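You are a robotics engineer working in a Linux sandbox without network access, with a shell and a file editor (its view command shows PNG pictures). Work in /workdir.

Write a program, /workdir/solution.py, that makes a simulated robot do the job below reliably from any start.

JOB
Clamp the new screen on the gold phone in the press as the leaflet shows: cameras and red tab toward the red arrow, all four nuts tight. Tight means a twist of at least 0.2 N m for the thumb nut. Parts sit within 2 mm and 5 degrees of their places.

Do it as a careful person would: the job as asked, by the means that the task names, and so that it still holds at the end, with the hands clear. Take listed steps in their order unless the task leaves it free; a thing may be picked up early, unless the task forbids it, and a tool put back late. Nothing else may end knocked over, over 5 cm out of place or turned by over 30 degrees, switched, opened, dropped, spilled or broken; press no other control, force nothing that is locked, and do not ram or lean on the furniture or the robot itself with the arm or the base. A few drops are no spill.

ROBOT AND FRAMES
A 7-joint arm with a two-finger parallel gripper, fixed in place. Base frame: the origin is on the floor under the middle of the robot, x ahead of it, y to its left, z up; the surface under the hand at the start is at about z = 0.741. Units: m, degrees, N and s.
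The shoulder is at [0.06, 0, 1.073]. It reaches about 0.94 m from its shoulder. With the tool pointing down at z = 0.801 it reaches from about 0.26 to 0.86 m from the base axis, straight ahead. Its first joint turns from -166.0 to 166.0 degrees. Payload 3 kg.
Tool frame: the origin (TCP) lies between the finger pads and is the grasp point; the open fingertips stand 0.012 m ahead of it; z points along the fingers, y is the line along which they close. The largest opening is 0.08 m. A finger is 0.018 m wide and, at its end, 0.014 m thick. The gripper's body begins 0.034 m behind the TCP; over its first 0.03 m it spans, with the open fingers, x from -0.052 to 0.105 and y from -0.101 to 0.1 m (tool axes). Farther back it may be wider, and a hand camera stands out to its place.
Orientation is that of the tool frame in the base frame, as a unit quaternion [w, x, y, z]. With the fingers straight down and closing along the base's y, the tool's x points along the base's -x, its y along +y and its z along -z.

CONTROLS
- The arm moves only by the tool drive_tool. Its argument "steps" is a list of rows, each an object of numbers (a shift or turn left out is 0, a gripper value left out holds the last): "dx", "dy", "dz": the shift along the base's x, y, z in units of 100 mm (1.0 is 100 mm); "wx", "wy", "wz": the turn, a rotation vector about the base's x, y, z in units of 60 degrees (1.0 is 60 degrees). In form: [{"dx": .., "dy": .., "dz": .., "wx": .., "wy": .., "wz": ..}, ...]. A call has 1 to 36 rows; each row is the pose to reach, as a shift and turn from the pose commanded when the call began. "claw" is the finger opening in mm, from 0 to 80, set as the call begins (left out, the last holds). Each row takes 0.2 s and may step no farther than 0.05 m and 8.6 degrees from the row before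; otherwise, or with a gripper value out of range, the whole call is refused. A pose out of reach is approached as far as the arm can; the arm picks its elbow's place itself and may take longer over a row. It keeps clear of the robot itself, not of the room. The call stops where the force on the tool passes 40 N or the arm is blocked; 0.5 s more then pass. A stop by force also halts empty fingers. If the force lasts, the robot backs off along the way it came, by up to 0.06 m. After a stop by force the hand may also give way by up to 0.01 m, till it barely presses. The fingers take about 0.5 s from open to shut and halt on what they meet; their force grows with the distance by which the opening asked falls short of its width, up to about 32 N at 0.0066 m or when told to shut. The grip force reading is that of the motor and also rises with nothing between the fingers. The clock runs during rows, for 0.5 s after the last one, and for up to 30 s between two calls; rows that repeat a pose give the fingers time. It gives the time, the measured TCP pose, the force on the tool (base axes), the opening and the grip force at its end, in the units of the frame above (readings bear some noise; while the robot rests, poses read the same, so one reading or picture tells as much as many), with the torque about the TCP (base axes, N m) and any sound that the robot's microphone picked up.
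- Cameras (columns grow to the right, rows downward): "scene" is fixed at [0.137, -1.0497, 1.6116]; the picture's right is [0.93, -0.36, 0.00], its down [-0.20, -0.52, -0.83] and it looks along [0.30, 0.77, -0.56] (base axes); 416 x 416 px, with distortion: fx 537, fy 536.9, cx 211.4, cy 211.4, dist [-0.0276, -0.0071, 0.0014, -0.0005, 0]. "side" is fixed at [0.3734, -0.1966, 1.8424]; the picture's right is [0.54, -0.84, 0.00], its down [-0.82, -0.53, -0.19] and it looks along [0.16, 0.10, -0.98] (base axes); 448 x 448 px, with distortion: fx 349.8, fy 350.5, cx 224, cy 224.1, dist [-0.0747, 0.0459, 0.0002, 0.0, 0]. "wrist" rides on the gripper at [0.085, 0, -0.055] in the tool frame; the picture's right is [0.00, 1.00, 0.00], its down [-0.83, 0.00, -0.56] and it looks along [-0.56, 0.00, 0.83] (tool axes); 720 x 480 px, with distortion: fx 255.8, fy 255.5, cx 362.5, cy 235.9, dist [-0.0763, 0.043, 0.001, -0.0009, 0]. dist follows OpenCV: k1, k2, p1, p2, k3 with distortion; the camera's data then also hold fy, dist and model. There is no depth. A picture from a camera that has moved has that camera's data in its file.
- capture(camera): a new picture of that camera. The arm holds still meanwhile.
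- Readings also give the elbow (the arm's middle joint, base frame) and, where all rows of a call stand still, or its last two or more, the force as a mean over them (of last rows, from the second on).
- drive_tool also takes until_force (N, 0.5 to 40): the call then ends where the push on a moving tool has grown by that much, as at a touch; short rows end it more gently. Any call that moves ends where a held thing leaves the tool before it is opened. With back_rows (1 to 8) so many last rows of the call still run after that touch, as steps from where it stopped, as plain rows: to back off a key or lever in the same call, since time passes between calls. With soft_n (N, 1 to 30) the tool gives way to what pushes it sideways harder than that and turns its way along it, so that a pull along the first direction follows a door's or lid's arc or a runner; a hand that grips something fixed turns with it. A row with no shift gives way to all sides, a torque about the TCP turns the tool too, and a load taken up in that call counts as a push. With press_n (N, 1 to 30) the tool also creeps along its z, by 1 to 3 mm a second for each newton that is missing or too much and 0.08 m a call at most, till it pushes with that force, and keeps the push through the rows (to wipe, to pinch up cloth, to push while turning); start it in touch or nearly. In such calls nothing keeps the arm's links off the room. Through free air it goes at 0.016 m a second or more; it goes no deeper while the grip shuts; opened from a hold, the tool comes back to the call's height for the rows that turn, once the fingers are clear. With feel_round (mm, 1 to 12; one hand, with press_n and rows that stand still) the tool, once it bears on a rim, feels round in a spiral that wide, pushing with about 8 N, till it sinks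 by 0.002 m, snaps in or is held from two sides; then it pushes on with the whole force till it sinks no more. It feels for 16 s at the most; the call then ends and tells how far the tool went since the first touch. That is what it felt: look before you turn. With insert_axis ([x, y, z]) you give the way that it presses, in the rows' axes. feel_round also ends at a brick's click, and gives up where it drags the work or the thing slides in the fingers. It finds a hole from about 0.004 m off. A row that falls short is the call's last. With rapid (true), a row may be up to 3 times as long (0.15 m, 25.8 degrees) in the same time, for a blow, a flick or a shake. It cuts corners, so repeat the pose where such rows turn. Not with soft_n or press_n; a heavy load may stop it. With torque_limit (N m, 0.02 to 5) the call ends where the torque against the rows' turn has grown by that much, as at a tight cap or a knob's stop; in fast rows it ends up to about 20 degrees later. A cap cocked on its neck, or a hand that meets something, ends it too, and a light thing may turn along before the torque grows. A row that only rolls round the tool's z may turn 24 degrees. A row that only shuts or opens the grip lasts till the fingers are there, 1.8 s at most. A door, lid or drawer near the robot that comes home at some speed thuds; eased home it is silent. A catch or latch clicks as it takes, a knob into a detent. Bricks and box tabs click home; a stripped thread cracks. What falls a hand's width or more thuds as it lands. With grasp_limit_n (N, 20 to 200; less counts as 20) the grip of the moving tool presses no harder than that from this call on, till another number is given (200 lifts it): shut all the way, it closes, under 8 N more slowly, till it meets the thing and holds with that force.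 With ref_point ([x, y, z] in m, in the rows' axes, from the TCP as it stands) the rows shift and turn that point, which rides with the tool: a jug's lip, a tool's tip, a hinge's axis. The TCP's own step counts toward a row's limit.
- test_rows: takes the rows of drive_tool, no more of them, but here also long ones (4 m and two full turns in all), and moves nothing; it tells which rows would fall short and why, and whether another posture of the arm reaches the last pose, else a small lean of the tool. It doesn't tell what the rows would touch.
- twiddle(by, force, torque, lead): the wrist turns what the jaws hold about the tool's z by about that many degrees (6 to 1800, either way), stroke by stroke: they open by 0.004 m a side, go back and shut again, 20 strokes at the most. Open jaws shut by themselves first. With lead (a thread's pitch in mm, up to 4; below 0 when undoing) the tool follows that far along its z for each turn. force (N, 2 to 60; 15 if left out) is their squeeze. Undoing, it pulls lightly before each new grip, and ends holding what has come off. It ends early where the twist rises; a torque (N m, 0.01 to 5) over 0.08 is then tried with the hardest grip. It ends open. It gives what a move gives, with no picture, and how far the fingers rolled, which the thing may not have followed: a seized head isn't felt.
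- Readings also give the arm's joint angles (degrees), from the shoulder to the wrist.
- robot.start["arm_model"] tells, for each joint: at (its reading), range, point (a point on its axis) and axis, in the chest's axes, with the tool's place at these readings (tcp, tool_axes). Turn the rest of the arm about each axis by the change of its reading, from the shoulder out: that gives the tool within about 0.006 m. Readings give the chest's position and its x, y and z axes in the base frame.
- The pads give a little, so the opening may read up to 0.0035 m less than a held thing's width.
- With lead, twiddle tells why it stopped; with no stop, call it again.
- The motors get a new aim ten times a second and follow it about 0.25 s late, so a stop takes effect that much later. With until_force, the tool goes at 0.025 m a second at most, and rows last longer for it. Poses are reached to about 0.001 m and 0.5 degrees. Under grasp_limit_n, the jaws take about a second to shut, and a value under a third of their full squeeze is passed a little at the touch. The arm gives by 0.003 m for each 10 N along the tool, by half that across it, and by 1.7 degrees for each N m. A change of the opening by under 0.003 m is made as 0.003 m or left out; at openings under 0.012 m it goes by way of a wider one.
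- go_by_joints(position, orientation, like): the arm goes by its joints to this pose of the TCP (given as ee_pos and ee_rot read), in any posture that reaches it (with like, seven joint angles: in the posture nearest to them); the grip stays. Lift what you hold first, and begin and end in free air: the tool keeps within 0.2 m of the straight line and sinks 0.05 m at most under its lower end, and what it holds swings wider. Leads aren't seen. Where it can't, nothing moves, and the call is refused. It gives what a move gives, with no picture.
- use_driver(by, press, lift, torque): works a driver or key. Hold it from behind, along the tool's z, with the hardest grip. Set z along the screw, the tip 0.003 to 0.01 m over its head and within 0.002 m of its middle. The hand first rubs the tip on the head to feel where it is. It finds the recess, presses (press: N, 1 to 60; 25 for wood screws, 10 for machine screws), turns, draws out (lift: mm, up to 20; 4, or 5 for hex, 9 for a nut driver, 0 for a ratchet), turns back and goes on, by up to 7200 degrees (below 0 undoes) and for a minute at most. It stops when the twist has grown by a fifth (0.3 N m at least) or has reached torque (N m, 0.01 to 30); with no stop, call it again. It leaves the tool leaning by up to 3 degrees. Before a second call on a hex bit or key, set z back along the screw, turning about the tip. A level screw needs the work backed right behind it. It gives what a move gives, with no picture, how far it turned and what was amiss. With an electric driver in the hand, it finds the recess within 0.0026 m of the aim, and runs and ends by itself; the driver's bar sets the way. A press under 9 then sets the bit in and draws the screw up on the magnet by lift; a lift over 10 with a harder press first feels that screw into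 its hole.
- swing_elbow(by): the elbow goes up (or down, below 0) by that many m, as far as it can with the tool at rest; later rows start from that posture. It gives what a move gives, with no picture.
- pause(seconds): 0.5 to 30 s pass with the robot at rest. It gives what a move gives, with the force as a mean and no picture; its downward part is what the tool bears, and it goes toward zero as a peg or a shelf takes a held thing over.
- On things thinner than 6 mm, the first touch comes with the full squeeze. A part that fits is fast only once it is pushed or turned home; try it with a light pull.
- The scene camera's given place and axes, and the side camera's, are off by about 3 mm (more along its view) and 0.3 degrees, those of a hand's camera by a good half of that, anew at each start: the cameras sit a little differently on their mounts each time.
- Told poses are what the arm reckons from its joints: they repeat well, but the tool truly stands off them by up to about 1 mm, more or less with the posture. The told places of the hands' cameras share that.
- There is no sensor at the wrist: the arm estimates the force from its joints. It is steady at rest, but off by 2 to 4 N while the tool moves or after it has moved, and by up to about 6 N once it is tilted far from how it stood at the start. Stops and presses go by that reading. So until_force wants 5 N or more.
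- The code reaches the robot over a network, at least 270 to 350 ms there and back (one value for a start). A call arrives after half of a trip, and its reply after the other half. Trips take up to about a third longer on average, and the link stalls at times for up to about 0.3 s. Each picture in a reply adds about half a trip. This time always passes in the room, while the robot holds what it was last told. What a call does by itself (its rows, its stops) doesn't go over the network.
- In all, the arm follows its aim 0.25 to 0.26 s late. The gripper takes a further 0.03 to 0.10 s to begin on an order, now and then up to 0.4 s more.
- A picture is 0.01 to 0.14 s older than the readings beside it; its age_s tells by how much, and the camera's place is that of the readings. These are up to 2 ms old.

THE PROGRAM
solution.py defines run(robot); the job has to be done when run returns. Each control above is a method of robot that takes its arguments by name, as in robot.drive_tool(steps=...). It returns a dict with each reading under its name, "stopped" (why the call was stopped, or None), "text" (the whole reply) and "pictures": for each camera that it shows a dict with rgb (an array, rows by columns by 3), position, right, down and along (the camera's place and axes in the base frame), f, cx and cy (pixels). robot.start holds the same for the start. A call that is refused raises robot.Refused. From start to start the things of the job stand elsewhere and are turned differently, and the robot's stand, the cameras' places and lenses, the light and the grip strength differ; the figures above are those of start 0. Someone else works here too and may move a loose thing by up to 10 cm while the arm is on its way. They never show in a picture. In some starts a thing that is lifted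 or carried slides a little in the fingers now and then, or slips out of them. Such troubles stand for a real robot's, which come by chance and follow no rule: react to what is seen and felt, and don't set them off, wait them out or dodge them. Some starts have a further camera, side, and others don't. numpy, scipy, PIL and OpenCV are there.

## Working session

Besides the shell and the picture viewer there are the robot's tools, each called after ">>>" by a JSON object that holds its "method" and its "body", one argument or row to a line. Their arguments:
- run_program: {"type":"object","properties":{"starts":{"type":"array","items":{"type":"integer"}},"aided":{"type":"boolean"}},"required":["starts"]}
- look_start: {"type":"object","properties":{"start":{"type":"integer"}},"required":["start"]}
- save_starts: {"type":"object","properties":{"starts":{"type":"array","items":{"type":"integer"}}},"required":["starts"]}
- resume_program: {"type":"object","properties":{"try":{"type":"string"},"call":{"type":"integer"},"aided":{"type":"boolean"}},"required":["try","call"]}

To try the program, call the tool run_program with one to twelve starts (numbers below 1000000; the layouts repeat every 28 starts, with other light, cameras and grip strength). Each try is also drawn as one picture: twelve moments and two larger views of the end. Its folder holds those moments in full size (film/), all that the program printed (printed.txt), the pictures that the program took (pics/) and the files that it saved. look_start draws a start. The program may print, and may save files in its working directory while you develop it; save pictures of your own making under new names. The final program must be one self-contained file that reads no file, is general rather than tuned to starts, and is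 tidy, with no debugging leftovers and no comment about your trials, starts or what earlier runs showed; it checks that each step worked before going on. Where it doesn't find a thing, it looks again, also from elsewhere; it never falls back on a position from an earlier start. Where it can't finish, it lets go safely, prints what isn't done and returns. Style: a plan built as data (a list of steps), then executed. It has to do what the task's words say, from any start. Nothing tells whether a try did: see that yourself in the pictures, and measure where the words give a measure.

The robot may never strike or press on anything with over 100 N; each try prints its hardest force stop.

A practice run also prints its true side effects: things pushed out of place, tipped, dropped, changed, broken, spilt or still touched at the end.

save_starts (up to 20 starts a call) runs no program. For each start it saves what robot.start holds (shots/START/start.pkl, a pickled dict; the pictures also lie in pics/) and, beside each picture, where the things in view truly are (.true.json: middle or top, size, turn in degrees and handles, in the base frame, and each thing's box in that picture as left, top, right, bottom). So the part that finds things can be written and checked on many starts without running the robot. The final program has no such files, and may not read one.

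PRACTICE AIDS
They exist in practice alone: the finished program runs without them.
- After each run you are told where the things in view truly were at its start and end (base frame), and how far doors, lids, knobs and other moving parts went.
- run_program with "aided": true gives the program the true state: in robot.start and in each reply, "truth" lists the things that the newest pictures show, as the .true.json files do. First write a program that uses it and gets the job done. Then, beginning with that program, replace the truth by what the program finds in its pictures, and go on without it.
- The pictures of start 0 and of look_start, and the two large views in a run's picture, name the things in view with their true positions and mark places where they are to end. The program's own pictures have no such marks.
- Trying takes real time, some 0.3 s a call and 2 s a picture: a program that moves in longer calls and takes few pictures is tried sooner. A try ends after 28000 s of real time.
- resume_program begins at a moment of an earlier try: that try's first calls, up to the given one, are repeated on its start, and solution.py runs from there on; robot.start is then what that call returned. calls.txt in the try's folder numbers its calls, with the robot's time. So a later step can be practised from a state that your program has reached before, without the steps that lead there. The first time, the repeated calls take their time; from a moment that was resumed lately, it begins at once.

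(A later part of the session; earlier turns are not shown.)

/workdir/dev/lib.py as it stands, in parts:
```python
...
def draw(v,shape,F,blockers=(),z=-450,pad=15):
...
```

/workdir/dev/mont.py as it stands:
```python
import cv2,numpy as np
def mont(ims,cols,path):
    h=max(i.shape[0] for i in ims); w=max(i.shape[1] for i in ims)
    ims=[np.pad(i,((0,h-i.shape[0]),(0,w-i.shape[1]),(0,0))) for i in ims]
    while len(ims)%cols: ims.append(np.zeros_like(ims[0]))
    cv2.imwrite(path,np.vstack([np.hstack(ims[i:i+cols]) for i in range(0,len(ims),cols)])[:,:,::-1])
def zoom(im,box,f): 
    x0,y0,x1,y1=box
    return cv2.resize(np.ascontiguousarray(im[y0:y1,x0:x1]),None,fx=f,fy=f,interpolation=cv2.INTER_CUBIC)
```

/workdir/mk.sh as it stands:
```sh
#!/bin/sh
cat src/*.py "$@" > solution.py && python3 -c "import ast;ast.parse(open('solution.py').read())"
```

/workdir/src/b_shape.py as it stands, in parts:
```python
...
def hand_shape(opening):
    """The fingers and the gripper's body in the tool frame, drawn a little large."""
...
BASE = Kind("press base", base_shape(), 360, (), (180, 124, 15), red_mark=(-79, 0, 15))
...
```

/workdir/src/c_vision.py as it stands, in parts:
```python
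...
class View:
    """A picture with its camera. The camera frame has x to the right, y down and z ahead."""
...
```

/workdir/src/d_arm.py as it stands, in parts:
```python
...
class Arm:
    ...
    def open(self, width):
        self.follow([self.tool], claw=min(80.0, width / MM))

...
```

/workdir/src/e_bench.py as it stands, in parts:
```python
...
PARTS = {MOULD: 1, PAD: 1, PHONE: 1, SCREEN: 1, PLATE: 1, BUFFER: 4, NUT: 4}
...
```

```bash
cd /workdir && cat src/f_job.py src/z_plan.py dev/dbg.py dev/lib.py dev/truth.py
```

```text
# ---------------------------------------------------------------------------------------------
# The job
# ---------------------------------------------------------------------------------------------

POST_TOP = 77 * MM
POST_REACH = 0.786          # how far from the shoulder a nut can be turned with an upright hand
POST_ROOM = 0.05            # what a post needs in front of the leaflet for the hand to swing round
PITCH = 1.0                 # of the thread, in millimetres
TORQUE = 0.4                # twice what counts as tight, as the wrist feels a twist only roughly


class Job(Bench):

    def posts(self, base):
        return apply(base, np.c_[POSTS * MM, np.zeros(4)])

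    # Taking and laying down ------------------------------------------------------------------

    def take(self, part, grasp):
        arm, kind = self.arm, part.kind
        self.travel(shifted(grasp.frame @ grasp.grip, 0.045 * UP), grasp.width + FINGER_GAP)
        view = self.look()
        result = best_fit([view], kind.shape, grasp.frame,
                          leeway(kind, 3, 0.3, 0.5 if kind.period else 0.3, 2),
                          self.things(part), kind.usual_share - 0.05)
        if not result.suits(kind) or not marked([view], kind, result.frame):
            raise Trouble(f"the {kind.name} is not where it was")
        part.frame = result.frame
        goal = shifted(grasp.frame @ grasp.grip, result.frame[:3, 3] - grasp.frame[:3, 3])
        goal = level(result.frame[:3, 3], yaw_of(result.frame) - yaw_of(grasp.frame)) @ shifted(
            goal, -result.frame[:3, 3])
        arm.move(shifted(goal, 0.03 * UP))
        if arm.creep(goal, 9) and arm.tool[2, 3] > goal[2, 3] + 3 * MM:
            raise Trouble(f"the hand met something on its way down to the {kind.name}")
        arm.shut(kind.force)
        frame = inverse(arm.tool) @ part.frame
        self.loose.remove(part)
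        self.held, self.held_width = Part(kind, shifted(frame, (0, -(
            frame @ grasp.grip)[1, 3], 0))), grasp.width
        self.check_hold()
        arm.lift(0.025, 0.01)

    def measure_held(self):
        """Take a picture and correct the pose of the held part from it."""
        view, kind = self.arm.look(), self.held.kind
        result = best_fit([view], kind.shape, self.arm.tool @ self.held.frame,
                          [4, 2, 3, 1, 4, 1] if kind.period else [2, 0.2, 0.5, 0.1, 1, 0.01],
                          self.press(), kind.usual_share - 0.05)
        if not result.suits(kind):
            raise Trouble(f"the {kind.name} does not sit right in the fingers")
        self.held.frame = inverse(self.arm.tool) @ result.frame
        view.blockers.append((kind.shape, result.frame))
        return view

    def let_go(self):
        """Open the fingers and draw them up. Returns the part, which is loose again."""
        part = Part(self.held.kind, self.arm.tool @ self.held.frame)
        self.arm.open(self.held_width + FINGER_GAP)
        self.held = None
        self.loose.append(part)
        self.arm.lift(0.05, 0.015)
        return part

    def free_spot(self, kind, grip, width, also=()):
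        """A free place in easy reach to lay a part down with this grip."""
        relief = Relief(self.things() + list(also), self.table - 4 * MM)
        outline = shape_points(kind.shape)
        outline = outline[outline[:, 2] == outline[:, 2].min()] * (1, 1, 0)
        outline = np.vstack([outline, outline + 0.02 * unit(outline + 1e-9) * (1, 1, 0)])
        angle, options = azimuth(self.base[:3, 3]), []
        for turn, distance in itertools.product(range(-30, 31, 2), np.arange(0.42, 0.72, 0.015)):
            place = polar(angle + turn, distance, self.table)
            if cv2.pointPolygonTest(self.ground, tuple(place[:2] / MM), True) < -50:
                continue
            frames = [level(place, angle + turn + heading) for heading in range(0, 360, 30)]
            frames = [frame for frame in frames if relief.room(apply(frame, outline)) == 16]
            if frames:
                cost, frame = easiest(frames, grip, width, relief)
                options.append((cost + 8 * gap_between(frame, self.base), frame))
        for cost, frame in sorted(options, key=lambda option: option[0])[:40]:
            if cost < np.inf and any(grasp.plain and grasp.cost < 3
                                     for grasp in grasps(kind, frame, relief)):
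                return frame
        raise Trouble(f"there is no free place for the {kind.name}")

    def lay_down(self, frame):
        self.travel(shifted(frame @ inverse(self.held.frame), 0.03 * UP))
        self.measure_held()
        goal = frame @ inverse(self.held.frame)
        self.arm.move(shifted(goal, 0.015 * UP))
        if not self.arm.creep(shifted(goal, -0.008 * UP), 7):
            raise Trouble("there is no table under the free place")
        self.check_hold()
        part = self.let_go()
        part.frame = level([*part.frame[:2, 3], self.table], yaw_of(part.frame))
        return part

    def move_aside(self, part, also=()):
        """Carry a part to a place where it can be taken properly."""
        options = grasps(part.kind, part.frame, self.relief(part))
        if not options:
            raise Trouble(f"the hand cannot get at the {part.kind.name}")
        frame = self.free_spot(part.kind, options[0].grip, options[0].width, also)
        self.take(part, options[0])
        return self.lay_down(frame)

    def fetch(self, kind, post):
        """Take a part of this kind in a grip with which it can go into the press."""
        seats = [self.base @ seat_of(kind, post) @ turn for turn in kind.turns]
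        for _ in range(3):
            options = []
            for part in [part for part in self.loose if part.kind is kind]:
                relief = self.relief(part)
                found = grasps(kind, part.frame, relief)
                options += [(100 + grasp.cost, part, None) for grasp in found[:1]]
                options += [(grasp.cost + easiest(seats, grasp.grip, grasp.width, relief)[0],
                             part, grasp) for grasp in found[:40] if grasp.plain]
            if not options:
                raise Trouble(f"no {kind.name} is in sight and in reach")
            _, part, grasp = min(options, key=lambda option: option[0])
            if grasp:
                return self.take(part, grasp)
            self.move_aside(part)
        raise Trouble(f"the {kind.name} cannot be taken so that it goes into the press")

    # Making room -----------------------------------------------------------------------------

    def shortfall(self, base):
        """How much nearer the base has to come for the hand to work at all four posts."""
        sheet = inverse(level(self.leaflet[:3, 3], yaw_of(self.leaflet)))
        return max(max(radius(post) - POST_REACH, apply(sheet, post)[1] + POST_ROOM)
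                   for post in self.posts(base))

    def wanted_base(self):
        inward = -level((0, 0, 0), azimuth(self.base[:3, 3]))[:3, 0]
        shortfall = self.shortfall(self.base)
        return shifted(self.base, inward * (shortfall + 4 * MM) * (shortfall > 0))

    def clear_round_press(self):
        """Move the small parts that the built-up press would shut in."""
        base = self.wanted_base()
        press = [(BASE.shape, base), (PLATE.shape, base @ seat_of(PLATE))]
        press += [(NUT.shape, base @ seat_of(NUT, post)) for post in range(4)]
        self.ground = cv2.convexHull(np.float32([frame[:2, 3] / MM for _, frame in self.things()]))
        for part in [part for part in self.loose if not part.kind.period]:
            others = [(other.kind.shape, other.frame) for other in self.loose
                      if other is not part and not other.kind.period]
            relief = Relief(press + others + self.fixtures(), self.table - 4 * MM)
            crowded = Relief(press, self.table).height(part.frame[:3, 3], 16) > self.table + MM
            if crowded or not any(grasp.cost < 5.5 for grasp in grasps(part.kind, part.frame, relief)):
                if grasps(part.kind, part.frame, self.relief(part)):
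                    self.move_aside(part, press)

    def draw_press_near(self):
        """Draw the base by its posts, each along its diagonal so that the base does not turn."""
        wanted = self.wanted_base()
        for _ in range(8):
            if self.shortfall(self.base) <= 0:
                return
            others = Relief(self.things()[1:], self.table - 4 * MM)
            footprint, points = shape_points(BASE.shape), hand_points(0.026)
            options = []
            for post, length in itertools.product(self.posts(self.base), range(6, 31, 3)):
                pull = unit(post - self.base[:3, 3]) * length * MM
                moved = shifted(self.base, pull)
                if others.room(apply(moved, footprint)):
                    left = max(self.shortfall(moved) + 2 * MM, 0) + 0.2 * gap_between(moved, wanted)
                    options.append((left, post, pull))
            if not options:
                break
            _, post, pull = min(options, key=lambda option: option[0])
            relief = self.relief()
            heading = np.degrees(np.arctan2(pull[1], pull[0]))
            tools = [hand(post + 0.055 * UP, heading + turn) for turn in (90, -90, 0, 180)]
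            tool = min(tools, key=lambda tool: strain(tool, points, relief))
            self.travel(shifted(tool, 0.045 * UP), 0.026)
            if self.arm.creep(tool, 9):
                raise Trouble("the hand met something on its way down to a post")
            self.arm.shut(FIRM)
            self.arm.move(shifted(self.arm.tool, pull), 0.004)
            self.arm.open(0.026)
            self.base = shifted(self.base, pull)
            self.arm.lift(0.05)
            self.remeasure_base()
        if self.shortfall(self.base) > 8 * MM:
            raise Trouble("the base cannot be drawn within reach")

    def remeasure_base(self):
        angle, distance = azimuth(self.base[:3, 3]), min(radius(self.base[:3, 3]) - 0.02, 0.72)
        views = [self.look_from(angle, distance, 0.16, turn) for turn in (0, 80)]
        result = best_fit(views, BASE.shape, self.base, [6, 6, 0.05, 0.02, 0.02, 4],
                          self.things()[1:])
        if not result.suits(BASE):
            raise Trouble("the base is not where it was")
        self.base = result.frame

    # Building the stack ----------------------------------------------------------------------

    def offset(self, frame, seat):
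        """How far a part is beside its seat and over it, and how far it is turned or tilted."""
        local = inverse(self.base @ seat) @ frame
        return np.hypot(*local[:2, 3]), local[2, 3], max(tilt_of(local), abs(yaw_of(local)))

    def lower_onto(self, kind, post):
        """Line the held part up over its seat and let it down. Returns that seat."""
        arm = self.arm
        seats = [self.base @ seat_of(kind, post) @ turn for turn in kind.turns]
        _, seat = easiest(seats, inverse(self.held.frame), self.held_width, self.relief())
        seat = inverse(self.base) @ seat

        def tool(height):
            return shifted(self.base @ seat @ inverse(self.held.frame), height * UP)

        self.travel(tool(POST_TOP + 0.018 - kind.seat * MM))
        for _ in range(4):
            self.measure_base([self.measure_held()])
            arm.move(tool((kind.hover + 6) * MM), 0.012)
            self.measure_base([self.measure_held()])
            arm.move(tool(kind.hover * MM))
            arm.creep(tool(-4 * MM), 7)
            if arm.tool[2, 3] - tool(0)[2, 3] > 2 * MM:
                arm.creep(tool(-4 * MM), 10)
            self.check_hold()
            self.measure_held()
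            beside, over, turned = self.offset(arm.tool @ self.held.frame, seat)
            if beside < 1.5 * MM and over < (kind.hover - 12) * MM * (kind.hover > 20) + 3 * MM:
                return seat
            arm.move(tool((kind.hover + 10) * MM), 0.01)
        raise Trouble(f"the {kind.name} does not go onto its seat")

    def check_seated(self, part, seat, post):
        view, kind = self.look(), part.kind
        result = best_fit([view], kind.shape, self.base @ seat, leeway(kind, 2, 2, 0.5, 1),
                          self.things(part), kind.usual_share - 0.05)
        beside, over, turned = self.offset(result.frame, seat)
        if not (result.suits(kind) and marked([view], kind, result.frame)
                and beside < 1.6 * MM and abs(over) < 3 * MM and turned < 3):
            raise Trouble(f"the {kind.name} does not sit in its place")
        self.loose.remove(part)
        self.fitted[kind, post] = seat

    def put_in(self, kind, post=None):
        self.fetch(kind, post)
        seat = self.lower_onto(kind, post)
        self.check_seated(self.let_go(), seat, post)


PLAN = [
    ("find the press base", Job.find_base),
    ("measure the base and the camera", Job.calibrate),
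    ("find the leaflet", Job.find_leaflet),
    ("find the parts", Job.find_parts),
    ("clear the room round the press", Job.clear_round_press),
    ("bring the press within reach", Job.draw_press_near),
    ("set the mould on the two pins", Job.put_in, MOULD),
    ("lay the phone in the mould, cameras toward the arrow", Job.put_in, PHONE),
    ("lay the screen on the phone, red tab toward the arrow", Job.put_in, SCREEN),
    ("lay the pad on the screen", Job.put_in, PAD),
    ("slide the plate onto the four posts", Job.put_in, PLATE),
    *[(f"put a buffer on post {post + 1}", Job.put_in, BUFFER, post) for post in range(4)],
]


def run(robot):
    job = Job(robot)
    for title, action, *arguments in PLAN:
        action(job, *arguments)


import pickle as _pk, time as _tm, traceback as _tb
_LOG=[]; _R=[None]; _D=[0]
def _P(F): return '%s y%.1f t%.1f'%((F[:3,3]*1000).round(1).tolist(),yaw_of(F),tilt_of(F))
class _Rec:
    def __init__(s,r): s.r=r; s.start=r.start; s.last=r.start; s.Refused=r.Refused; s.n=0; s.pics=0; s.truth=r.start.get('truth')
    def __getattr__(s,name):
        def call(**k):
            o=getattr(s.r,name)(**k); s.n+=1
            if name=='capture': s.pics+=1; s.truth=o.get('truth')
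            elif 'ee_pos' in o:
                s.last=o; snd=[l for l in o['text'].split('\n') if l.startswith(('sound','heard','mic')) or 'thud' in l or 'click' in l or 'crack' in l]
                if o['stopped'] or snd or name!='drive_tool': print('      #%d %s t%.0f z%.1f F%s op%.1f | %s %s'%(s.n,name,o['time'],o['ee_pos'][2]*1e3,o['ft_force'],o['opening']*1e3,(o['stopped'] or '')[:75],snd or ''))
            return o
        return call
def _wrap(cls,name,post=None):
    f=getattr(cls,name)
    def g(self,*a,**k):
        r=f(self,*a,**k)
        if post: post(self,r,*a)
        return r
    setattr(cls,name,g)
_bf=best_fit
def best_fit(views,shape,guess,spread,*a,**k):
    r=_bf(views,shape,guess,spread,*a,**k); import sys; who=sys._getframe(1).f_code.co_name
    if who!='find':
        d=inverse(guess)@r.frame; print('      #%d p%d %s %.2f n%d d%s r%s'%(_R[0].n,_R[0].pics,who,r.share,r.count,(d[:3,3]*1e3).round(1).tolist(),turn_between(np.eye(4),d).round(1).tolist()))
        _LOG.append((who,_R[0].pics,[(v.frame,v.told,v.blockers[0][1]) for v in views],[k.name for k in (BASE,*PARTS) if k.shape is shape],guess,r.frame,_R[0].truth))
    return r
def _gr(self,r,part,g): print('    took',part.kind.name,'cost %.1f'%g.cost,'grip',(g.grip[:3,3]*1e3).round(1).tolist(),'tilt %.0f twist %.0f r %.3f'%(tilt_of(g.grip@DOWN),twist(self.arm.tool),radius(self.arm.tool[:3,3])),'op %.1f'%(self.arm.opening*1e3))
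_wrap(Job,'take',_gr)
_wrap(Job,'offset',lambda s,r,*a:print('      offset %.1f over %.1f turn %.1f'%(r[0]*1e3,r[1]*1e3,r[2])))
_wrap(Job,'lay_down',lambda s,r,*a:print('    laid',_P(r.frame)))
_wrap(Job,'remeasure_base',lambda s,r,*a:print('    base',_P(s.base),'short %.1f'%(s.shortfall(s.base)*1e3) if s.leaflet is not None else ''))
_wrap(Job,'spot',lambda s,r,v,k:s.missing(k) and print('    missing',k.name,s.missing(k),'views',len(v)))
_J=[None]
def _step(title,f):
    def g(job,*a):
        _J[0]=job; print('== #%d t%.0f cpu%.0f %s'%(_R[0].n,_R[0].last['time'],_tm.process_time(),title)); return f(job,*a)
    return g
PLAN=[(t,_step(t,f),*a) for t,f,*a in PLAN]
_run=run
def run(robot):
    import io,sys
    _R[0]=_Rec(robot); out=sys.stdout; f=open('debug.txt','w'); sys.stdout=f
    try: _run(_R[0])
    except Exception: _tb.print_exc(file=f)
    finally: sys.stdout=out; f.close(); _pk.dump(_LOG,open('fits.pkl','wb'))
    L=open('debug.txt').read().split('\n'); print('\n'.join(l[:160] for l in L if l and l[0] not in ' ='),'| last:',[l for l in L if l.startswith('==')][-1])
import sys,pickle,glob,time; sys.path.insert(0,'dev')
from mont import *
from truth import *
for f in sorted(glob.glob('src/*.py')): exec(compile(open(f).read(),f,'exec'))
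LOGS={int(p.split('start')[1].split('/')[0]):p for p in sorted(glob.glob('runs/01[01]_start*/log.pkl'))}
class Replay:
    def __init__(s,st): s.start=st
    def capture(s,**k): return s.next
def views_of(path):
    st,L=pickle.load(open(path,'rb')); R=Replay(st); a=Arm(R); V=[]
    for n,r,o in L:
        a.note(r); R.next=o; v=a.look(); v.tag=n; v.reading=r; v.raw=o['pictures']['wrist']['position']; V.append(v)
    return a,V
def true_frames(s):
    return [(KIND[t['name']],level([*t['centre'][:2],t['foot_top_z'][0]],t['yaw'])) for t in things(s%28) if t['name'] in KIND]
def draw(v,shape,F,blockers=(),z=-450,pad=15):
    l,p,n,w=match_edges(v,shape,F,blockers,2); q=v.project(apply(F,l))
    x0,y0=np.maximum(q.min(0)-pad,0).astype(int); x1,y1=(q.max(0)+pad).astype(int)
    if z<0: z=-z/max(x1-x0,(y1-y0)*1.3)
    im=zoom(np.clip(v.image,0,255).astype(np.uint8),(x0,y0,x1,y1),z)
    for a,b,ww in zip(q,p,w):
        g=ww>0 and np.linalg.norm(a-b)<.8; a=((a-(x0,y0)+.5)*z-.5)
        cv2.circle(im,tuple((a*16).astype(int)),16,(255,0,255) if g else (255,255,0),-1,cv2.LINE_AA,4)
    return im
import json,pickle,numpy as np
KIND={'press base':'base','phone mould':'mould','opened gold phone':'phone','new screen':'screen','pressure pad':'pad','pressure plate':'plate','rubber buffer':'buffer','thumb nut':'nut','phone rest':'rest','screen rest':'rest'}
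def start(s): return pickle.load(open(f'shots/{s}/start.pkl','rb'))
def things(s):
    best=[]
    for c in start(s)['pictures']:
        for t in json.load(open(f'shots/{s}/pics/000_{c}.true.json'))['things']:
            if not any(u['name']==t['name'] and u['centre']==t['centre'] for u in best): best.append(t)
    return best
```

```bash
cd /workdir && ./mk.sh dev/dbg.py && ls runs && cat dev/lay.py dev/mont.py
```

```text
002_start1
004_start0
005_start19
006_start20
007_start19
008_start19
009_start19
010_start37
010_start43
011_start34
011_start38
011_start40
011_start41
011_start44
011_start45
011_start47
011_start50
011_start53
011_start54
exec(open('dev/ba.py').read()); from truth import *
import sys
ims=[]
for s in range(28):
    d=start(s); v=View(d['pictures']['side' if 'side' in d['pictures'] else 'scene'])
    T=things(s); b=[t for t in T if t['name']=='press base'][0]['centre']; az=np.arctan2(b[1],b[0]-.06); az=np.round(az/np.pi*4)*np.pi/4 if 0 else az
    res=.002; U,W=np.meshgrid(np.arange(.5,-.5,-res),np.arange(1.05,.3,-res))
    R=level((.06,0,0),np.degrees(az)); P=apply(R,np.stack([W,U,0*U+.745],-1))
    im=np.clip(v.sample(v.project(P)),0,255).astype(np.uint8).copy()
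    def px(p): q=apply(inverse(R),np.c_[p[:,:2],np.zeros(len(p))]); return np.c_[(.5-q[:,1])/res,(1.05-q[:,0])/res].astype(np.int32)
    for r in (.8,.85): cv2.polylines(im,[px(circle(2*r,(.06,0),200))],True,(255,0,0),1)
    for t in T:
        F=level(t['centre'],t['yaw']); o=oblong(*t['size'][:2]); cv2.polylines(im,[px(apply(F,np.c_[o,0*o[:,0]]))],True,(255,255,0),1)
    cv2.putText(im,'%d az%.0f'%(s,np.degrees(az)),(5,365),0,.7,(255,0,255),2); ims.append(im)
mont(ims[:16],4,'view/a.png'); mont(ims[16:],4,'view/b.png')
import cv2,numpy as np
def mont(ims,cols,path):
    h=max(i.shape[0] for i in ims); w=max(i.shape[1] for i in ims)
    ims=[np.pad(i,((0,h-i.shape[0]),(0,w-i.shape[1]),(0,0))) for i in ims]
    while len(ims)%cols: ims.append(np.zeros_like(ims[0]))
    cv2.imwrite(path,np.vstack([np.hstack(ims[i:i+cols]) for i in range(0,len(ims),cols)])[:,:,::-1])
def zoom(im,box,f): 
    x0,y0,x1,y1=box
    return cv2.resize(np.ascontiguousarray(im[y0:y1,x0:x1]),None,fx=f,fy=f,interpolation=cv2.INTER_CUBIC)
```

>>> {"method": "run_program", "body": {
  "starts": [19],
  "aided": true
}}

```text
start 19: the program ran to its end; ended at 192 s after 119 calls; force stops 0; side effects: none; picture: runs/012_start19/film.png
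truly, at the start (base frame, m): press base middle [0.649, 0.081, 0.78], turned -90.0 degrees; phone mould middle [0.738, 0.275, 0.755], turned -87.0 degrees; opened gold phone middle [0.487, 0.308, 0.76], turned -121.0 degrees; new screen middle [0.611, 0.277, 0.757], turned -79.0 degrees; pressure pad middle [0.593, -0.286, 0.747], turned 21.0 degrees; pressure plate middle [0.698, -0.144, 0.755], turned -84.0 degrees; rubber buffer middle [0.421, 0.206, 0.748], turned 14.0 degrees; rubber buffer middle [0.555, 0.024, 0.75], turned -174.0 degrees; rubber buffer middle [0.381, -0.02, 0.748], turned -147.0 degrees; rubber buffer middle [0.512, 0.096, 0.75], turned -100.0 degrees; thumb nut middle [0.49, -0.034, 0.749], turned 52.0 degrees; thumb nut middle [0.548, 0.166, 0.749], turned 173.0 degrees; thumb nut middle [0.406, -0.16, 0.747], turned 166.0 degrees; thumb nut middle [0.583, -0.057, 0.749], turned 68.0 degrees; phone rest middle [0.487, 0.308, 0.749], turned -121.0 degrees; screen rest middle [0.611, 0.277, 0.749], turned -79.0 degrees
truly, at the end (base frame, m): press base middle [0.649, 0.081, 0.78], turned -90.0 degrees; phone mould middle [0.65, 0.081, 0.77], turned -90.0 degrees; opened gold phone middle [0.65, 0.082, 0.771], turned -90.0 degrees; new screen middle [0.649, 0.081, 0.776], turned -90.0 degrees; pressure pad middle [0.593, -0.286, 0.747], turned 21.0 degrees; pressure plate middle [0.698, -0.144, 0.755], turned -84.0 degrees; rubber buffer middle [0.421, 0.206, 0.748], turned 14.0 degrees; rubber buffer middle [0.491, 0.045, 0.75], turned -171.0 degrees; rubber buffer middle [0.381, -0.02, 0.748], turned -147.0 degrees; rubber buffer middle [0.512, 0.096, 0.75], turned -100.0 degrees; thumb nut middle [0.49, -0.034, 0.749], turned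 52.0 degrees; thumb nut middle [0.548, 0.166, 0.749], turned 173.0 degrees; thumb nut middle [0.406, -0.16, 0.747], turned 166.0 degrees; thumb nut middle [0.583, -0.057, 0.749], turned 68.0 degrees; screen rest middle [0.611, 0.277, 0.749], turned -79.0 degrees; leaflet middle [0.892, 0.065, 0.873], turned -90.0 degrees
Traceback (most recent call last):
<run_path>.Trouble: the screen does not sit in its place | last: == #98 t160 cpu18 lay the screen on the phone, red tab toward the arrow
```

```bash
cd /workdir && cat runs/012_start19/debug.txt; ls runs/012_start19 runs/012_start19/pics | head -40
```

```text
== #0 t0 cpu0 find the press base
== #6 t7 cpu1 measure the base and the camera
      #16 p8 calibrate 0.97 n1245 d[-2.1, 0.6, -0.1] r[-0.0, 0.0, 0.2]
== #16 t24 cpu1 find the leaflet
== #20 t30 cpu3 find the parts
    missing nut 1 views 6
== #44 t75 cpu14 clear the room round the press
      #46 p23 take 1.00 n62 d[-0.2, 0.0, 0.0] r[-0.0, -0.0, -0.0]
    took buffer cost 2.0 grip [0.0, 0.0, 15.5] tilt 0 twist -16 r 0.496 op 15.9
      #54 p24 measure_held 0.72 n26 d[0.5, -0.0, 0.0] r[0.0, 0.3, -0.0]
      #56 drive_tool t95 z756.0 F[0.1, -0.2, 0.6] op15.9 | stopped in row 5: the force on the tool changed by as much as was asked; th 
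    laid [492.4, 45.7, 740.9] y36.1 t0.0
== #58 t98 cpu16 bring the press within reach
== #58 t98 cpu16 set the mould on the two pins
      #62 p25 take 0.92 n281 d[-0.4, -0.1, -0.0] r[0.1, -0.0, 0.1]
    took mould cost 7.7 grip [12.0, 0.0, 15.5] tilt 16 twist 26 r 0.736 op 43.4
      #70 p26 measure_held 0.82 n136 d[0.3, -0.1, 0.4] r[0.1, 0.0, 0.0]
      #70 p26 measure_base 1.00 n109 d[0.2, 0.2, -0.0] r[-0.0, 0.0, 0.1]
      #72 p27 measure_held 0.85 n141 d[-0.0, 0.0, 0.1] r[0.0, 0.0, 0.0]
      #72 p27 measure_base 1.00 n119 d[-0.2, -0.0, 0.0] r[-0.0, -0.0, -0.0]
      #74 drive_tool t125 z771.7 F[0.0, -0.2, 0.6] op43.4 | stopped in row 6: the force on the tool changed by as much as was asked; th 
      #75 p28 measure_held 0.83 n137 d[0.0, 0.0, -0.0] r[0.0, -0.2, 0.0]
      offset 0.2 over 0.5 turn 0.2
      #78 p29 check_seated 0.89 n280 d[-0.1, 0.3, 0.6] r[0.0, 0.1, -0.2]
      offset 0.3 over 0.6 turn 0.2
== #78 t129 cpu17 lay the phone in the mould, cameras toward the arrow
      #82 p30 take 0.96 n284 d[-1.0, 0.3, -0.4] r[-0.3, 0.5, 0.2]
    took phone cost 1.2 grip [0.0, 0.0, 10.0] tilt 0 twist -22 r 0.529 op 57.5
      #90 p31 measure_held 0.91 n243 d[0.2, 0.2, 0.4] r[-0.3, -0.1, 0.0]
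      #90 p31 measure_base 1.00 n101 d[-0.1, -0.2, -0.0] r[0.0, 0.0, -0.0]
      #92 p32 measure_held 0.92 n245 d[0.1, -0.0, 0.0] r[0.1, -0.1, 0.0]
      #92 p32 measure_base 0.98 n139 d[-0.2, 0.3, -0.0] r[-0.0, 0.0, 0.0]
      #94 drive_tool t156 z775.0 F[0.1, 0.7, 1.5] op57.5 | stopped in row 6: the force on the tool changed by as much as was asked; th 
      #95 p33 measure_held 0.83 n206 d[0.1, -0.0, 0.1] r[-0.0, -0.3, -0.0]
      offset 0.5 over 0.1 turn 0.1
      #98 p34 check_seated 0.94 n249 d[-0.3, 0.8, -0.5] r[0.1, 0.3, -0.1]
      offset 0.8 over -0.5 turn 0.3
== #98 t160 cpu18 lay the screen on the phone, red tab toward the arrow
      #102 p35 take 0.84 n142 d[-0.6, 0.2, 0.1] r[0.2, -0.3, -0.1]
    took screen cost 1.2 grip [0.0, 0.0, 11.0] tilt 0 twist 30 r 0.617 op 57.2
      #110 p36 measure_held 0.87 n124 d[0.3, 0.1, 0.2] r[-0.1, 0.1, 0.0]
      #110 p36 measure_base 0.87 n87 d[-0.6, -0.2, -0.0] r[-0.0, 0.0, -0.0]
      #112 p37 measure_held 0.89 n126 d[-0.3, -0.0, 0.0] r[0.1, -0.1, 0.0]
      #112 p37 measure_base 0.94 n146 d[0.1, 0.1, -0.0] r[0.0, 0.0, -0.1]
      #114 drive_tool t185 z787.6 F[-0.5, -0.3, 2.3] op57.2 | stopped in row 6: the force on the tool changed by as much as was asked; th 
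      #115 drive_tool t187 z787.4 F[-2.1, -0.4, 3.2] op57.2 | stopped in row 2: the force on the tool changed by as much as was asked; th 
      #116 p38 measure_held 0.79 n100 d[1.0, 0.0, 0.2] r[-0.2, 0.5, 0.0]
      offset 0.8 over 2.4 turn 0.5
      #119 p39 check_seated 0.84 n125 d[0.2, -0.1, 0.3] r[0.0, -0.1, 0.2]
      offset 0.3 over 0.3 turn 0.2
Traceback (most recent call last):
  File "solution.py", line 1316, in run
    try: _run(_R[0])
         ~~~~^^^^^^^
  File "solution.py", line 1269, in run
    action(job, *arguments)
    ~~~~~~^^^^^^^^^^^^^^^^^
  File "solution.py", line 1309, in g
    _J[0]=job; print('== #%d t%.0f cpu%.0f %s'%(_R[0].n,_R[0].last['time'],_tm.process_time(),title)); return f(job,*a)
                                                                                                              ~^^^^^^^^
  File "solution.py", line 1247, in put_in
    self.check_seated(self.let_go(), seat, post)
    ~~~~~~~~~~~~~~~~~^^^^^^^^^^^^^^^^^^^^^^^^^^^
  File "solution.py", line 1240, in check_seated
    raise Trouble(f"the {kind.name} does not sit in its place")
<run_path>.Trouble: the screen does not sit in its place
runs/012_start19:
calls.txt
debug.txt
film
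film.png
fits.pkl
pics
printed.txt
solution.py

runs/012_start19/pics:
000_scene.json
000_scene.png
000_side.json
000_side.png
000_wrist.json
000_wrist.png
002_wrist.json
002_wrist.png
004_wrist.json
004_wrist.png
007_wrist.json
007_wrist.png
009_wrist.json
009_wrist.png
012_wrist.json
012_wrist.png
014_wrist.json
014_wrist.png
017_wrist.json
017_wrist.png
019_wrist.json
019_wrist.png
022_wrist.json
022_wrist.png
024_wrist.json
024_wrist.png
027_wrist.json
027_wrist.png
029_wrist.json
```

```bash
cd /workdir && cat > dev/show.py <<'EOF'
# usage: show.py run idx...   (idx: index in fits log, negative ok, or pN:who)
import sys; exec(open('dev/lib.py').read())
def load(run):
    run=glob.glob('runs/'+run+'*')[0] if not run.startswith('runs') else run
    L=pickle.load(open(run+'/fits.pkl','rb')); P=sorted(glob.glob(run+'/pics/*_wrist.png'))
    return run,L,P
def mkview(path,fr,told,tool,opening=.08):
    j=json.load(open(path[:-4]+'.json')); j['rgb']=cv2.imread(path)[:,:,::-1]; v=View(j); v.frame=fr; v.told=told; v.blockers=[(hand_shape(opening),tool)]; return v
def pathof(P,told):
    return min(P,key=lambda p:np.linalg.norm(np.array(json.load(open(p[:-4]+'.json'))['position'])-told[:3,3])+np.linalg.norm(np.array(json.load(open(p[:-4]+'.json'))['along'])-told[:3,2])*.1)
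KN={k.name:k for k in (BASE,*PARTS)}
if __name__=='__main__':
    run,L,P=load(sys.argv[1]); ims=[]
    for a in sys.argv[2:]:
        full=a.endswith('f'); a=a.rstrip('f')
        es=[e for e in L if e[1]==int(a[1:])] if a[0]=='p' else [L[int(a)]]
        for who,n,vs,names,guess,res,truth in es:
            v=mkview(P[n] if len(vs)==1 else pathof(P,vs[-1][1]),*vs[-1][:3],*vs[-1][3:])
            if full: ims.append(v.image.astype(np.uint8)); break
            ims.append(draw(v,KN[names[0]].shape,res,z=-600))
    mont(ims,2 if len(ims)>1 else 1,'view/a.png')
EOF
sed -i 's/v.blockers\[0\]\[1\]) for v in views\]/v.blockers[0][1],_R[0].last["opening"]) for v in views]/' dev/dbg.py
python3 dev/show.py 012 p39f p39 p38 p35f
```

```text
(no output)
```

View /workdir/view/a.png

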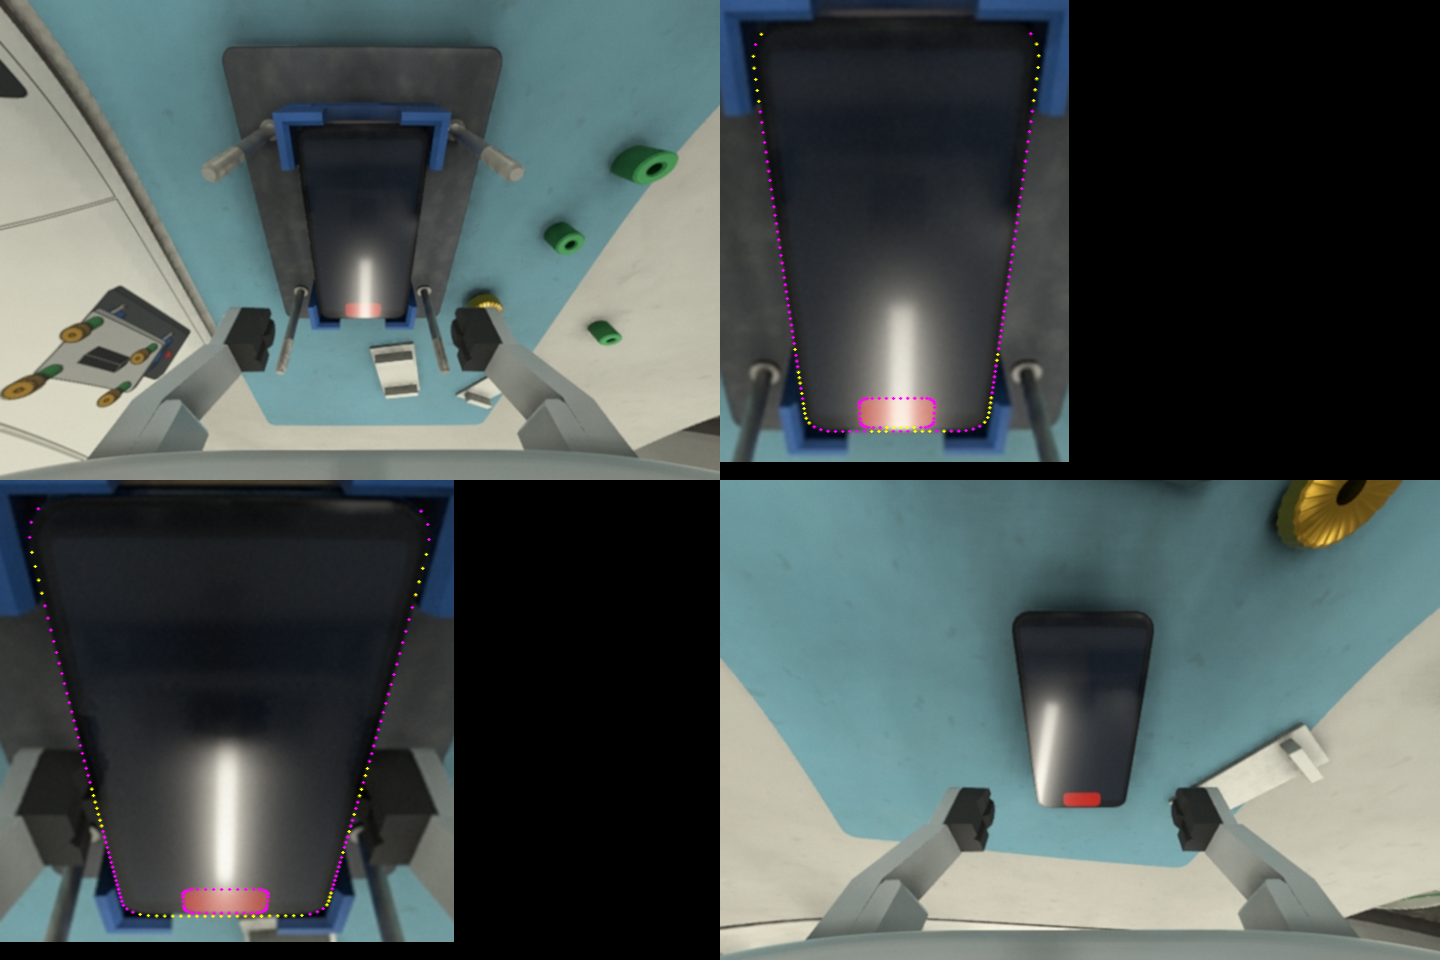

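```bash
cd /workdir && cat dev/e6.py dev/e7.py; for r in 008 009; do echo == $r; cat runs/${r}_start19/printed.txt | cut -c1-330 | head -60; done
```

```text
def say(a,tag):
    r=a.last; m=tool_of(r)
    print(tag,'t=%.0f'%r['time'],'p',(m[:3,3]*1000).round(1),'yaw %.1f'%yaw_of(m@DOWN),'aim %.1f'%yaw_of(a.aim@DOWN),'F',r['ft_force'],'Mz',r['moment'][2],'op',r['opening'],'g',r['grip_force'],'j',r['joint angles'][2],r['joint angles'][6],(r['stopped'] or '')[:150],[l for l in r['text'].split('\n') if 'sound' in l or 'hear' in l])
def run(robot):
    a=A(robot); say(a,'start'); p=a.aim[:3,3].copy(); p[2]-=0.0005; y0=0
    def nutz():
        o=robot.capture(camera='side'); print('    ',[(t['name'][:9],t['foot_top_z'],t['yaw'],t['tilt']) for t in o['truth'] if t['centre'][2]>0.79 and t['centre'][0]>0.64 and t['name']!='leaflet'])
    def roll(y,dz,**k):
        n=int(np.ceil(abs(y)/20)); rows=[dict(wz=y/60*i/n,dz=dz*10*i/n) for i in range(1,n+1)]
        a.last=robot.drive_tool(steps=rows,**k); a.aim=shifted(a.aim,[0,0,dz])@pose(turn=(0,0,-y))
        if a.last['stopped']: a.aim=tool_of(a.last)
    a.go(hand(p,0)); roll(-80,-0.0002); say(a,'first')
    for i in range(19):
        a.claw(35); roll(160,0); a.claw(0)
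        if i<12:
            roll(-160,-0.00044,torque_limit=0.3); say(a,'stroke%d'%i)
        else:
            for j in range(4):
                roll(-40,-0.0001,torque_limit=0.6); say(a,'  part%d'%i)
                if a.last['stopped'] or abs(a.last['moment'][2])>0.5: break
            if j<3: break
        if i%3==0 or i>=12: nutz()
    nutz(); a.claw(35); say(a,'open')
import pickle
class Rec:
    def __init__(s,r): s.r=r; s.start=r.start; s.last=r.start; s.log=[]; s.tag=''
    def drive_tool(s,**k): s.last=s.r.drive_tool(**k); return s.last
    def capture(s,**k): o=s.r.capture(**k); s.log.append((s.tag,s.last,o)); return o
def run(robot):
    R=Rec(robot); a=Arm(R); T=robot.start['truth']
    b=np.array([t for t in T if t['name']=='press base'][0]['centre']); az=azimuth(b)
    R.tag='start'; a.look()
    def at(tag,d,r,z,tw,lean):
        a.move(hand(polar(az+d,r,z),az+d+tw,lean)); R.tag=tag; a.look()
    for d in (25,0,-25): at('near',d,.37,1.0,0,0)
    for d in (-22,0,22): at('far',d,.62,1.0,0,10)
    for d in (2.5,-2.5): at('leaf',d,.58,1.0,0,35)
    r=min(radius(b)-.03,.70)
    for tw,lean in ((-80,0),(-80,20),(0,0),(0,-20),(80,0)): at('cal',0,r,.885,tw,lean)
    print(R.last['time'],[t for t in R.log[7][2]['truth'] if t['name']=='leaflet'])
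    pickle.dump((robot.start,R.log),open('log.pkl','wb'))
== 008
start t=297.0 p [694.   25.1 833.1] yaw 0.5 err [0. 0. 0.] [0. 0. 0.] F [0.2, 1.7, 0.7] M [-0.07, 0.03, 0.13] op 0.026 g 37.8 stopped in row 4: the force on the tool changed by as much as was asked; the commanded pose now lies on the row's line, as far along as the tool got {'stops so far': '1, the hardest at 45 N', 'stopped in 
dict_keys(['stopped', 'text', 'time', 'ee_pos', 'ee_rot', 'ft_force', 'moment', 'opening', 'grip_force', 'joint angles', 'elbow', "joints allow a turn about the tool's z of", 'chest position', 'chest axes', 'stops so far', 'stopped in row 4', 'truth', 'pictures', 'arm_model'])
time: 359.8
ee_pos: [0.6943, 0.0249, 0.8306]
ee_rot: [-0.005, 0.907, 0.42, 0.007]
ft_force: [1.0, 0.1, 0.7]
mean force: [1.12, 0.19, 0.68]
moment: [-0.02, 0.18, -0.02]
opening: 0.0413
grip_force: 0.1
joint angles: [28.1, 37.8, -27.4, 107.3, 27.0, 40.8, 115.2]
elbow: [0.3, 0.0852, 1.278]
chest position: [0.0002, -0.0, 1.0729]
chest axes: [[1.0, 0.0, 0.0], [0.0, 1.0, 0.0], [0.0, 0.0, 1.0]]
stops so far: 1, the hardest at 45 N
fingers rolled: 1030.0
strokes: 7
[{'name': 'pressure plate', 'centre': [0.649, 0.081, 0.801], 'size': [0.144, 0.116, 0.026], 'yaw': -90.0, 'tilt': 0, 'foot_top_z': [0.788, 0.814]}, {'name': 'rubber buffer', 'centre': [0.694, 0.025, 0.804], 'size': [0.018, 0.017, 0.016], 'yaw': 17.0, 'tilt': 0, 'foot_top_z': [0.796, 0.812]}, {'name': 'rubber buffer', 'centre': [
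time: 421.7
ee_pos: [0.694, 0.0246, 0.8282]
ee_rot: [-0.001, 0.91, 0.415, 0.011]
ft_force: [0.1, -0.4, 0.8]
mean force: [0.08, -0.26, 0.64]
moment: [-0.01, 0.03, 0.12]
opening: 0.0413
grip_force: 0.1
joint angles: [25.7, 37.1, -24.7, 108.0, 24.5, 38.9, 117.4]
elbow: [0.3001, 0.078, 1.2799]
chest position: [0.0002, -0.0, 1.0729]
chest axes: [[1.0, 0.0, 0.0], [0.0, 1.0, 0.0], [0.0, 0.0, 1.0]]
stops so far: 1, the hardest at 45 N
fingers rolled: 900.0
strokes: 6
[{'name': 'pressure plate', 'centre': [0.649, 0.081, 0.801], 'size': [0.144, 0.116, 0.026], 'yaw': -90.0, 'tilt': 0, 'foot_top_z': [0.788, 0.814]}, {'name': 'rubber buffer', 'centre': [0.694, 0.025, 0.804], 'size': [0.018, 0.017, 0.016], 'yaw': 17.0, 'tilt': 0, 'foot_top_z': [0.796, 0.812]}, {'name': 'rubber buffer', 'centre': [
time: 482.0
ee_pos: [0.6941, 0.0248, 0.8267]
ee_rot: [-0.004, 0.971, -0.238, 0.005]
ft_force: [0.4, 1.0, 2.1]
mean force: [0.36, 0.97, 2.06]
moment: [0.12, -0.09, 0.06]
opening: 0.0411
grip_force: 0.0
joint angles: [-25.1, 38.6, 28.8, 107.4, -27.3, 40.2, -133.0]
elbow: [0.3071, -0.072, 1.275]
chest position: [0.0002, -0.0, 1.0729]
chest axes: [[1.0, 0.0, 0.0], [0.0, 1.0, 0.0], [0.0, 0.0, 1.0]]
stops so far: 1, the hardest at 45 N
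fingers rolled: 411.0
strokes: 6
stopped: the twist at the wrist rose to the torque asked for
[{'name': 'pressure plate', 'centre': [0.65, 0.081, 0.804], 'size': [0.144, 0.116, 0.026], 'yaw': -90.0, 'tilt': 6, 'foot_top_z': [0.785, 0.823]}, {'name': 'rubber buffer', 'centre': [0.694, 0.025, 0.802], 'size': [0.018, 0.017, 0.016], 'yaw': 16.0, 'tilt': 3, 'foot_top_z': [0.794, 0.811]}, {'name': 'rubber buffer', 'centre': [0
== 009
start t=297 p [694.   25.1 833.1] yaw 0.5 aim 0.5 F [0.2, 1.7, 0.7] Mz 0.13 op 0.026 g 37.8 j -19.7 -10.1 stopped in row 4: the force on the tool changed by as much as was asked; the commanded pose now lies on the row's line, as far along as the tool got []
first t=300 p [694.3  25.5 832.9] yaw -80.0 aim -80.0 F [-2.1, 1.4, 1.4] Mz 0.1 op 0.026 g 38.0 j -33.4 63.2  []
stroke0 t=308 p [694.2  25.5 831.9] yaw -80.3 aim -80.0 F [-2.0, 3.5, 1.9] Mz 0.03 op 0.0252 g 37.4 j -34.0 62.4  []
     [('pressure ', [0.788, 0.814], -90.0, 0), ('rubber bu', [0.796, 0.812], 17.0, 0), ('thumb nut', [0.817, 0.832], 173.0, 0)]
stroke1 t=315 p [694.3  24.9 832.3] yaw 55.5 aim 55.5 F [-1.2, -0.1, 0.5] Mz 0.17 op 0.026 g 37.8 j -8.2 -58.2 stopped in row 3: the torque grew by the amount asked; the commanded pose is now the measured one []
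stroke2 t=322 p [694.4  25.  831.8] yaw 55.0 aim 55.5 F [-0.1, -1.5, -0.4] Mz 0.17 op 0.0252 g 38.6 j -8.6 -58.2  []
stroke3 t=329 p [694.3  24.9 832. ] yaw 55.4 aim 55.5 F [-0.2, -0.4, 1.8] Mz 0.02 op 0.026 g 37.6 j -7.2 -57.4  []
     [('pressure ', [0.788, 0.814], -90.0, 0), ('rubber bu', [0.796, 0.812], 17.0, 0), ('thumb nut', [0.816, 0.831], -173.0, 0)]
stroke4 t=338 p [694.4  25.1 830.9] yaw 55.4 aim 55.5 F [0.1, 0.5, 0.3] Mz 0.02 op 0.0255 g 37.5 j -8.8 -58.2  []
stroke5 t=346 p [694.4  25.3 830.9] yaw 55.4 aim 55.5 F [0.2, 0.5, -0.6] Mz -0.04 op 0.0257 g 38.2 j -8.4 -58.4  []
stroke6 t=354 p [694.3  25.1 830. ] yaw 136.7 aim 136.7 F [0.6, -1.2, 1.2] Mz 0.16 op 0.026 g 38.0 j 7.2 -129.8 stopped in row 5: the torque grew by the amount asked; the commanded pose is now the measured one []
     [('pressure ', [0.788, 0.814], -90.0, 0), ('rubber bu', [0.796, 0.812], 17.0, 0), ('thumb nut', [0.815, 0.83], 147.0, 0)]
stroke7 t=364 p [694.5  24.6 829.9] yaw 141.2 aim 141.2 F [-2.0, -0.7, 0.9] Mz 0.03 op 0.026 g 37.9 j 74.3 -99.9 stopped in row 7: the torque grew by the amount asked; the commanded pose is now the measured one []
stroke8 t=370 p [694.5  24.8 829.8] yaw -156.2 aim -156.2 F [0.1, 1.9, -0.8] Mz 0.11 op 0.026 g 37.6 j 80.8 -161.5 stopped in row 3: the torque grew by the amount asked; the commanded pose is now the measured one []
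stroke9 t=376 p [694.2  25.  829.1] yaw 90.8 aim -156.2 F [-0.2, 0.3, 0.9] Mz -0.12 op 0.0252 g 38.3 j 79.1 -48.7  []
     [('pressure ', [0.788, 0.814], -90.0, 0), ('rubber bu', [0.796, 0.812], 17.0, 0), ('thumb nut', [0.814, 0.829], -160.0, 0)]
stroke10 t=385 p [694.2  24.1 829.2] yaw 90.6 aim -156.2 F [-0.3, -2.0, 0.8] Mz 0.01 op 0.026 g 38.1 j 75.1 -49.2  []
stroke11 t=392 p [694.3  24.5 828.5] yaw 91.0 aim -156.2 F [0.0, -1.4, 0.7] Mz 0.03 op 0.0255 g 38.1 j 76.5 -49.3  []
  part12 t=399 p [694.5  25.  828.4] yaw -149.4 aim -36.2 F [-1.2, -0.8, 0.8] Mz 0.12 op 0.026 g 38.1 j 79.5 -168.4  []
  part12 t=400 p [694.8  24.5 828.1] yaw 171.1 aim -76.2 F [0.2, -0.4, 2.0] Mz 0.01 op 0.026 g 38.1 j 78.8 -128.7  []
  part12 t=401 p [694.7  24.2 828. ] yaw 130.9 aim -116.2 F [1.8, 0.1, 0.0] Mz -0.15 op 0.026 g 38.0 j 78.0 -88.8  []
  part12 t=402 p [694.4  24.1 827.9] yaw 90.6 aim -156.2 F [-3.0, -1.6, -1.5] Mz -0.04 op 0.026 g 37.6 j 76.9 -48.8  []
     [('pressure ', [0.788, 0.814], -90.0, 0), ('rubber bu', [0.796, 0.812], 17.0, 0), ('thumb nut', [0.812, 0.827], 80.0, 0)]
  part13 t=409 p [694.7  24.8 827.9] yaw -149.1 aim -36.2 F [0.2, -0.1, 1.8] Mz 0.23 op 0.0257 g 38.2 j 79.5 -168.7  []
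  part13 t=410 p [694.8  24.5 827.8] yaw 170.8 aim -76.2 F [-1.5, -0.2, -0.8] Mz 0.11 op 0.0257 g 38.2 j 78.8 -128.6  []
  part13 t=412 p [694.7  24.2 827.7] yaw 131.0 aim -116.2 F [1.0, 0.9, 1.5] Mz 0.05 op 0.0257 g 38.2 j 77.9 -88.9  []
  part13 t=413 p [694.4  24.1 827.6] yaw 90.7 aim -156.2 F [-0.5, -3.4, -0.1] Mz 0.18 op 0.0257 g 38.1 j 76.9 -49.0  []
     [('pressure ', [0.788, 0.814], -90.0, 0), ('rubber bu', [0.796, 0.812], 17.0, 0), ('thumb nut', [0.812, 0.827], -81.0, 0)]
  part14 t=420 p [694.4  24.6 827.7] yaw -149.1 aim -36.2 F [-0.2, 1.1, 1.3] Mz 0.14 op 0.0257 g 37.9 j 79.6 -168.5  []
  part14 t=421 p [694.4  24.6 827.6] yaw 170.9 aim -76.2 F [-0.6, -1.8, 0.0] Mz 0.06 op 0.0257 g 38.7 j 78.8 -128.6  []
  part14 t=422 p [694.1  24.8 827.7] yaw 131.0 aim -116.2 F [-0.5, -0.8, 1.4] Mz 0.04 op 0.0257 g 37.7 j 78.0 -88.8  []
  part14 t=424 p [694.1  24.8 827.6] yaw 91.0 aim -156.2 F [-1.3, 0.1, 1.5] Mz 0.26 op 0.0257 g 38.2 j 76.9 -49.3  []
     [('pressure ', [0.787, 0.817], -90.0, 2), ('rubber bu', [0.795, 0.812], 16.0, 1), ('thumb nut', [0.811, 0.826], 119.0, 0)]
  part15 t=430 p [694.2  25.  827.4] yaw -149.1 aim -36.2 F [0.3, 0.3, -2.0] Mz 0.13 op 0.026 g 37.8 j 79.6 -168.5  []
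  part15 t=431 p [694.3  24.8 827.3] yaw 170.9 aim -76.2 F [-0.4, -0.6, 0.6] Mz -0.14 op 0.026 g 38.0 j 78.8 -128.7  []
  part15 t=433 p [694.2  24.6 827.2] yaw 130.9 aim -116.2 F [0.0, -1.1, 1.1] Mz 0.0 op 0.026 g 37.9 j 78.0 -88.7  []
  part15 t=434 p [694.   24.1 827. ] yaw 90.9 aim -156.2 F [-1.2, -3.2, 1.0] Mz 0.06 op 0.026 g 38.0 j 77.0 -49.2  []
     [('pressure ', [0.786, 0.82], -90.0, 4), ('rubber bu', [0.795, 0.811], 15.0, 2), ('thumb nut', [0.811, 0.826], -41.0, 0)]
  part16 t=441 p [694.1  24.5 826.6] yaw -149.3 aim -36.2 F [-0.4, 0.9, 1.8] Mz -0.03 op 0.0252 g 38.3 j 79.6 -168.6  []
  part16 t=442 p [694.3  24.5 826.5] yaw 171.1 aim -76.2 F [-0.1, 0.2, 0.7] Mz 0.24 op 0.0252 g 37.9 j 78.8 -128.9  []
  part16 t=444 p [694.2  24.4 826.4] yaw 131.1 aim -116.2 F [-0.7, 0.6, 0.6] Mz 0.2 op 0.0252 g 37.2 j 78.0 -89.1  []
  part16 t=445 p [694.1  24.4 826.3] yaw 91.5 aim -156.2 F [-0.7, -0.8, 0.9] Mz 0.36 op 0.0252 g 37.9 j 77.1 -49.8  []
     [('pressure ', [0.785, 0.821], -90.0, 5), ('rubber bu', [0.794, 0.811], 15.0, 3), ('thumb nut', [0.811, 0.826], 164.0, 0)]
  part17 t=453 p [693.9  24.4 826.6] yaw -148.9 aim -36.2 F [1.6, -0.8, 1.2] Mz 0.29 op 0.0252 g 38.1 j 79.6 -169.0  []
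  part17 t=454 p [693.9  24.5 826.6] yaw 170.8 aim -76.2 F [0.1, -0.2, 1.4] Mz -0.09 op 0.026 g 37.5 j 79.0 -128.6  []
  part17 t=455 p [693.9  24.6 826.5] yaw 152.1 aim 152.1 F [-1.1, 0.2, 2.4] Mz 0.0 op 0.026 g 38.4 j 78.5 -109.9 stopped in row 2: the torque grew by the amount asked; the commanded pose is now the measured one []
     [('pressure ', [0.784, 0.823], -90.0, 6), ('rubber bu', [0.793, 0.811], 15.0, 3), ('thumb nut', [0.811, 0.826], 142.0, 0)]
open t=457 p [693.9  24.5 826.6] yaw 152.3 aim 152.1 F [-0.1, 0.4, 2.3] Mz 0.15 op 0.0348 g 0.1 j 78.5 -110.1  []
```

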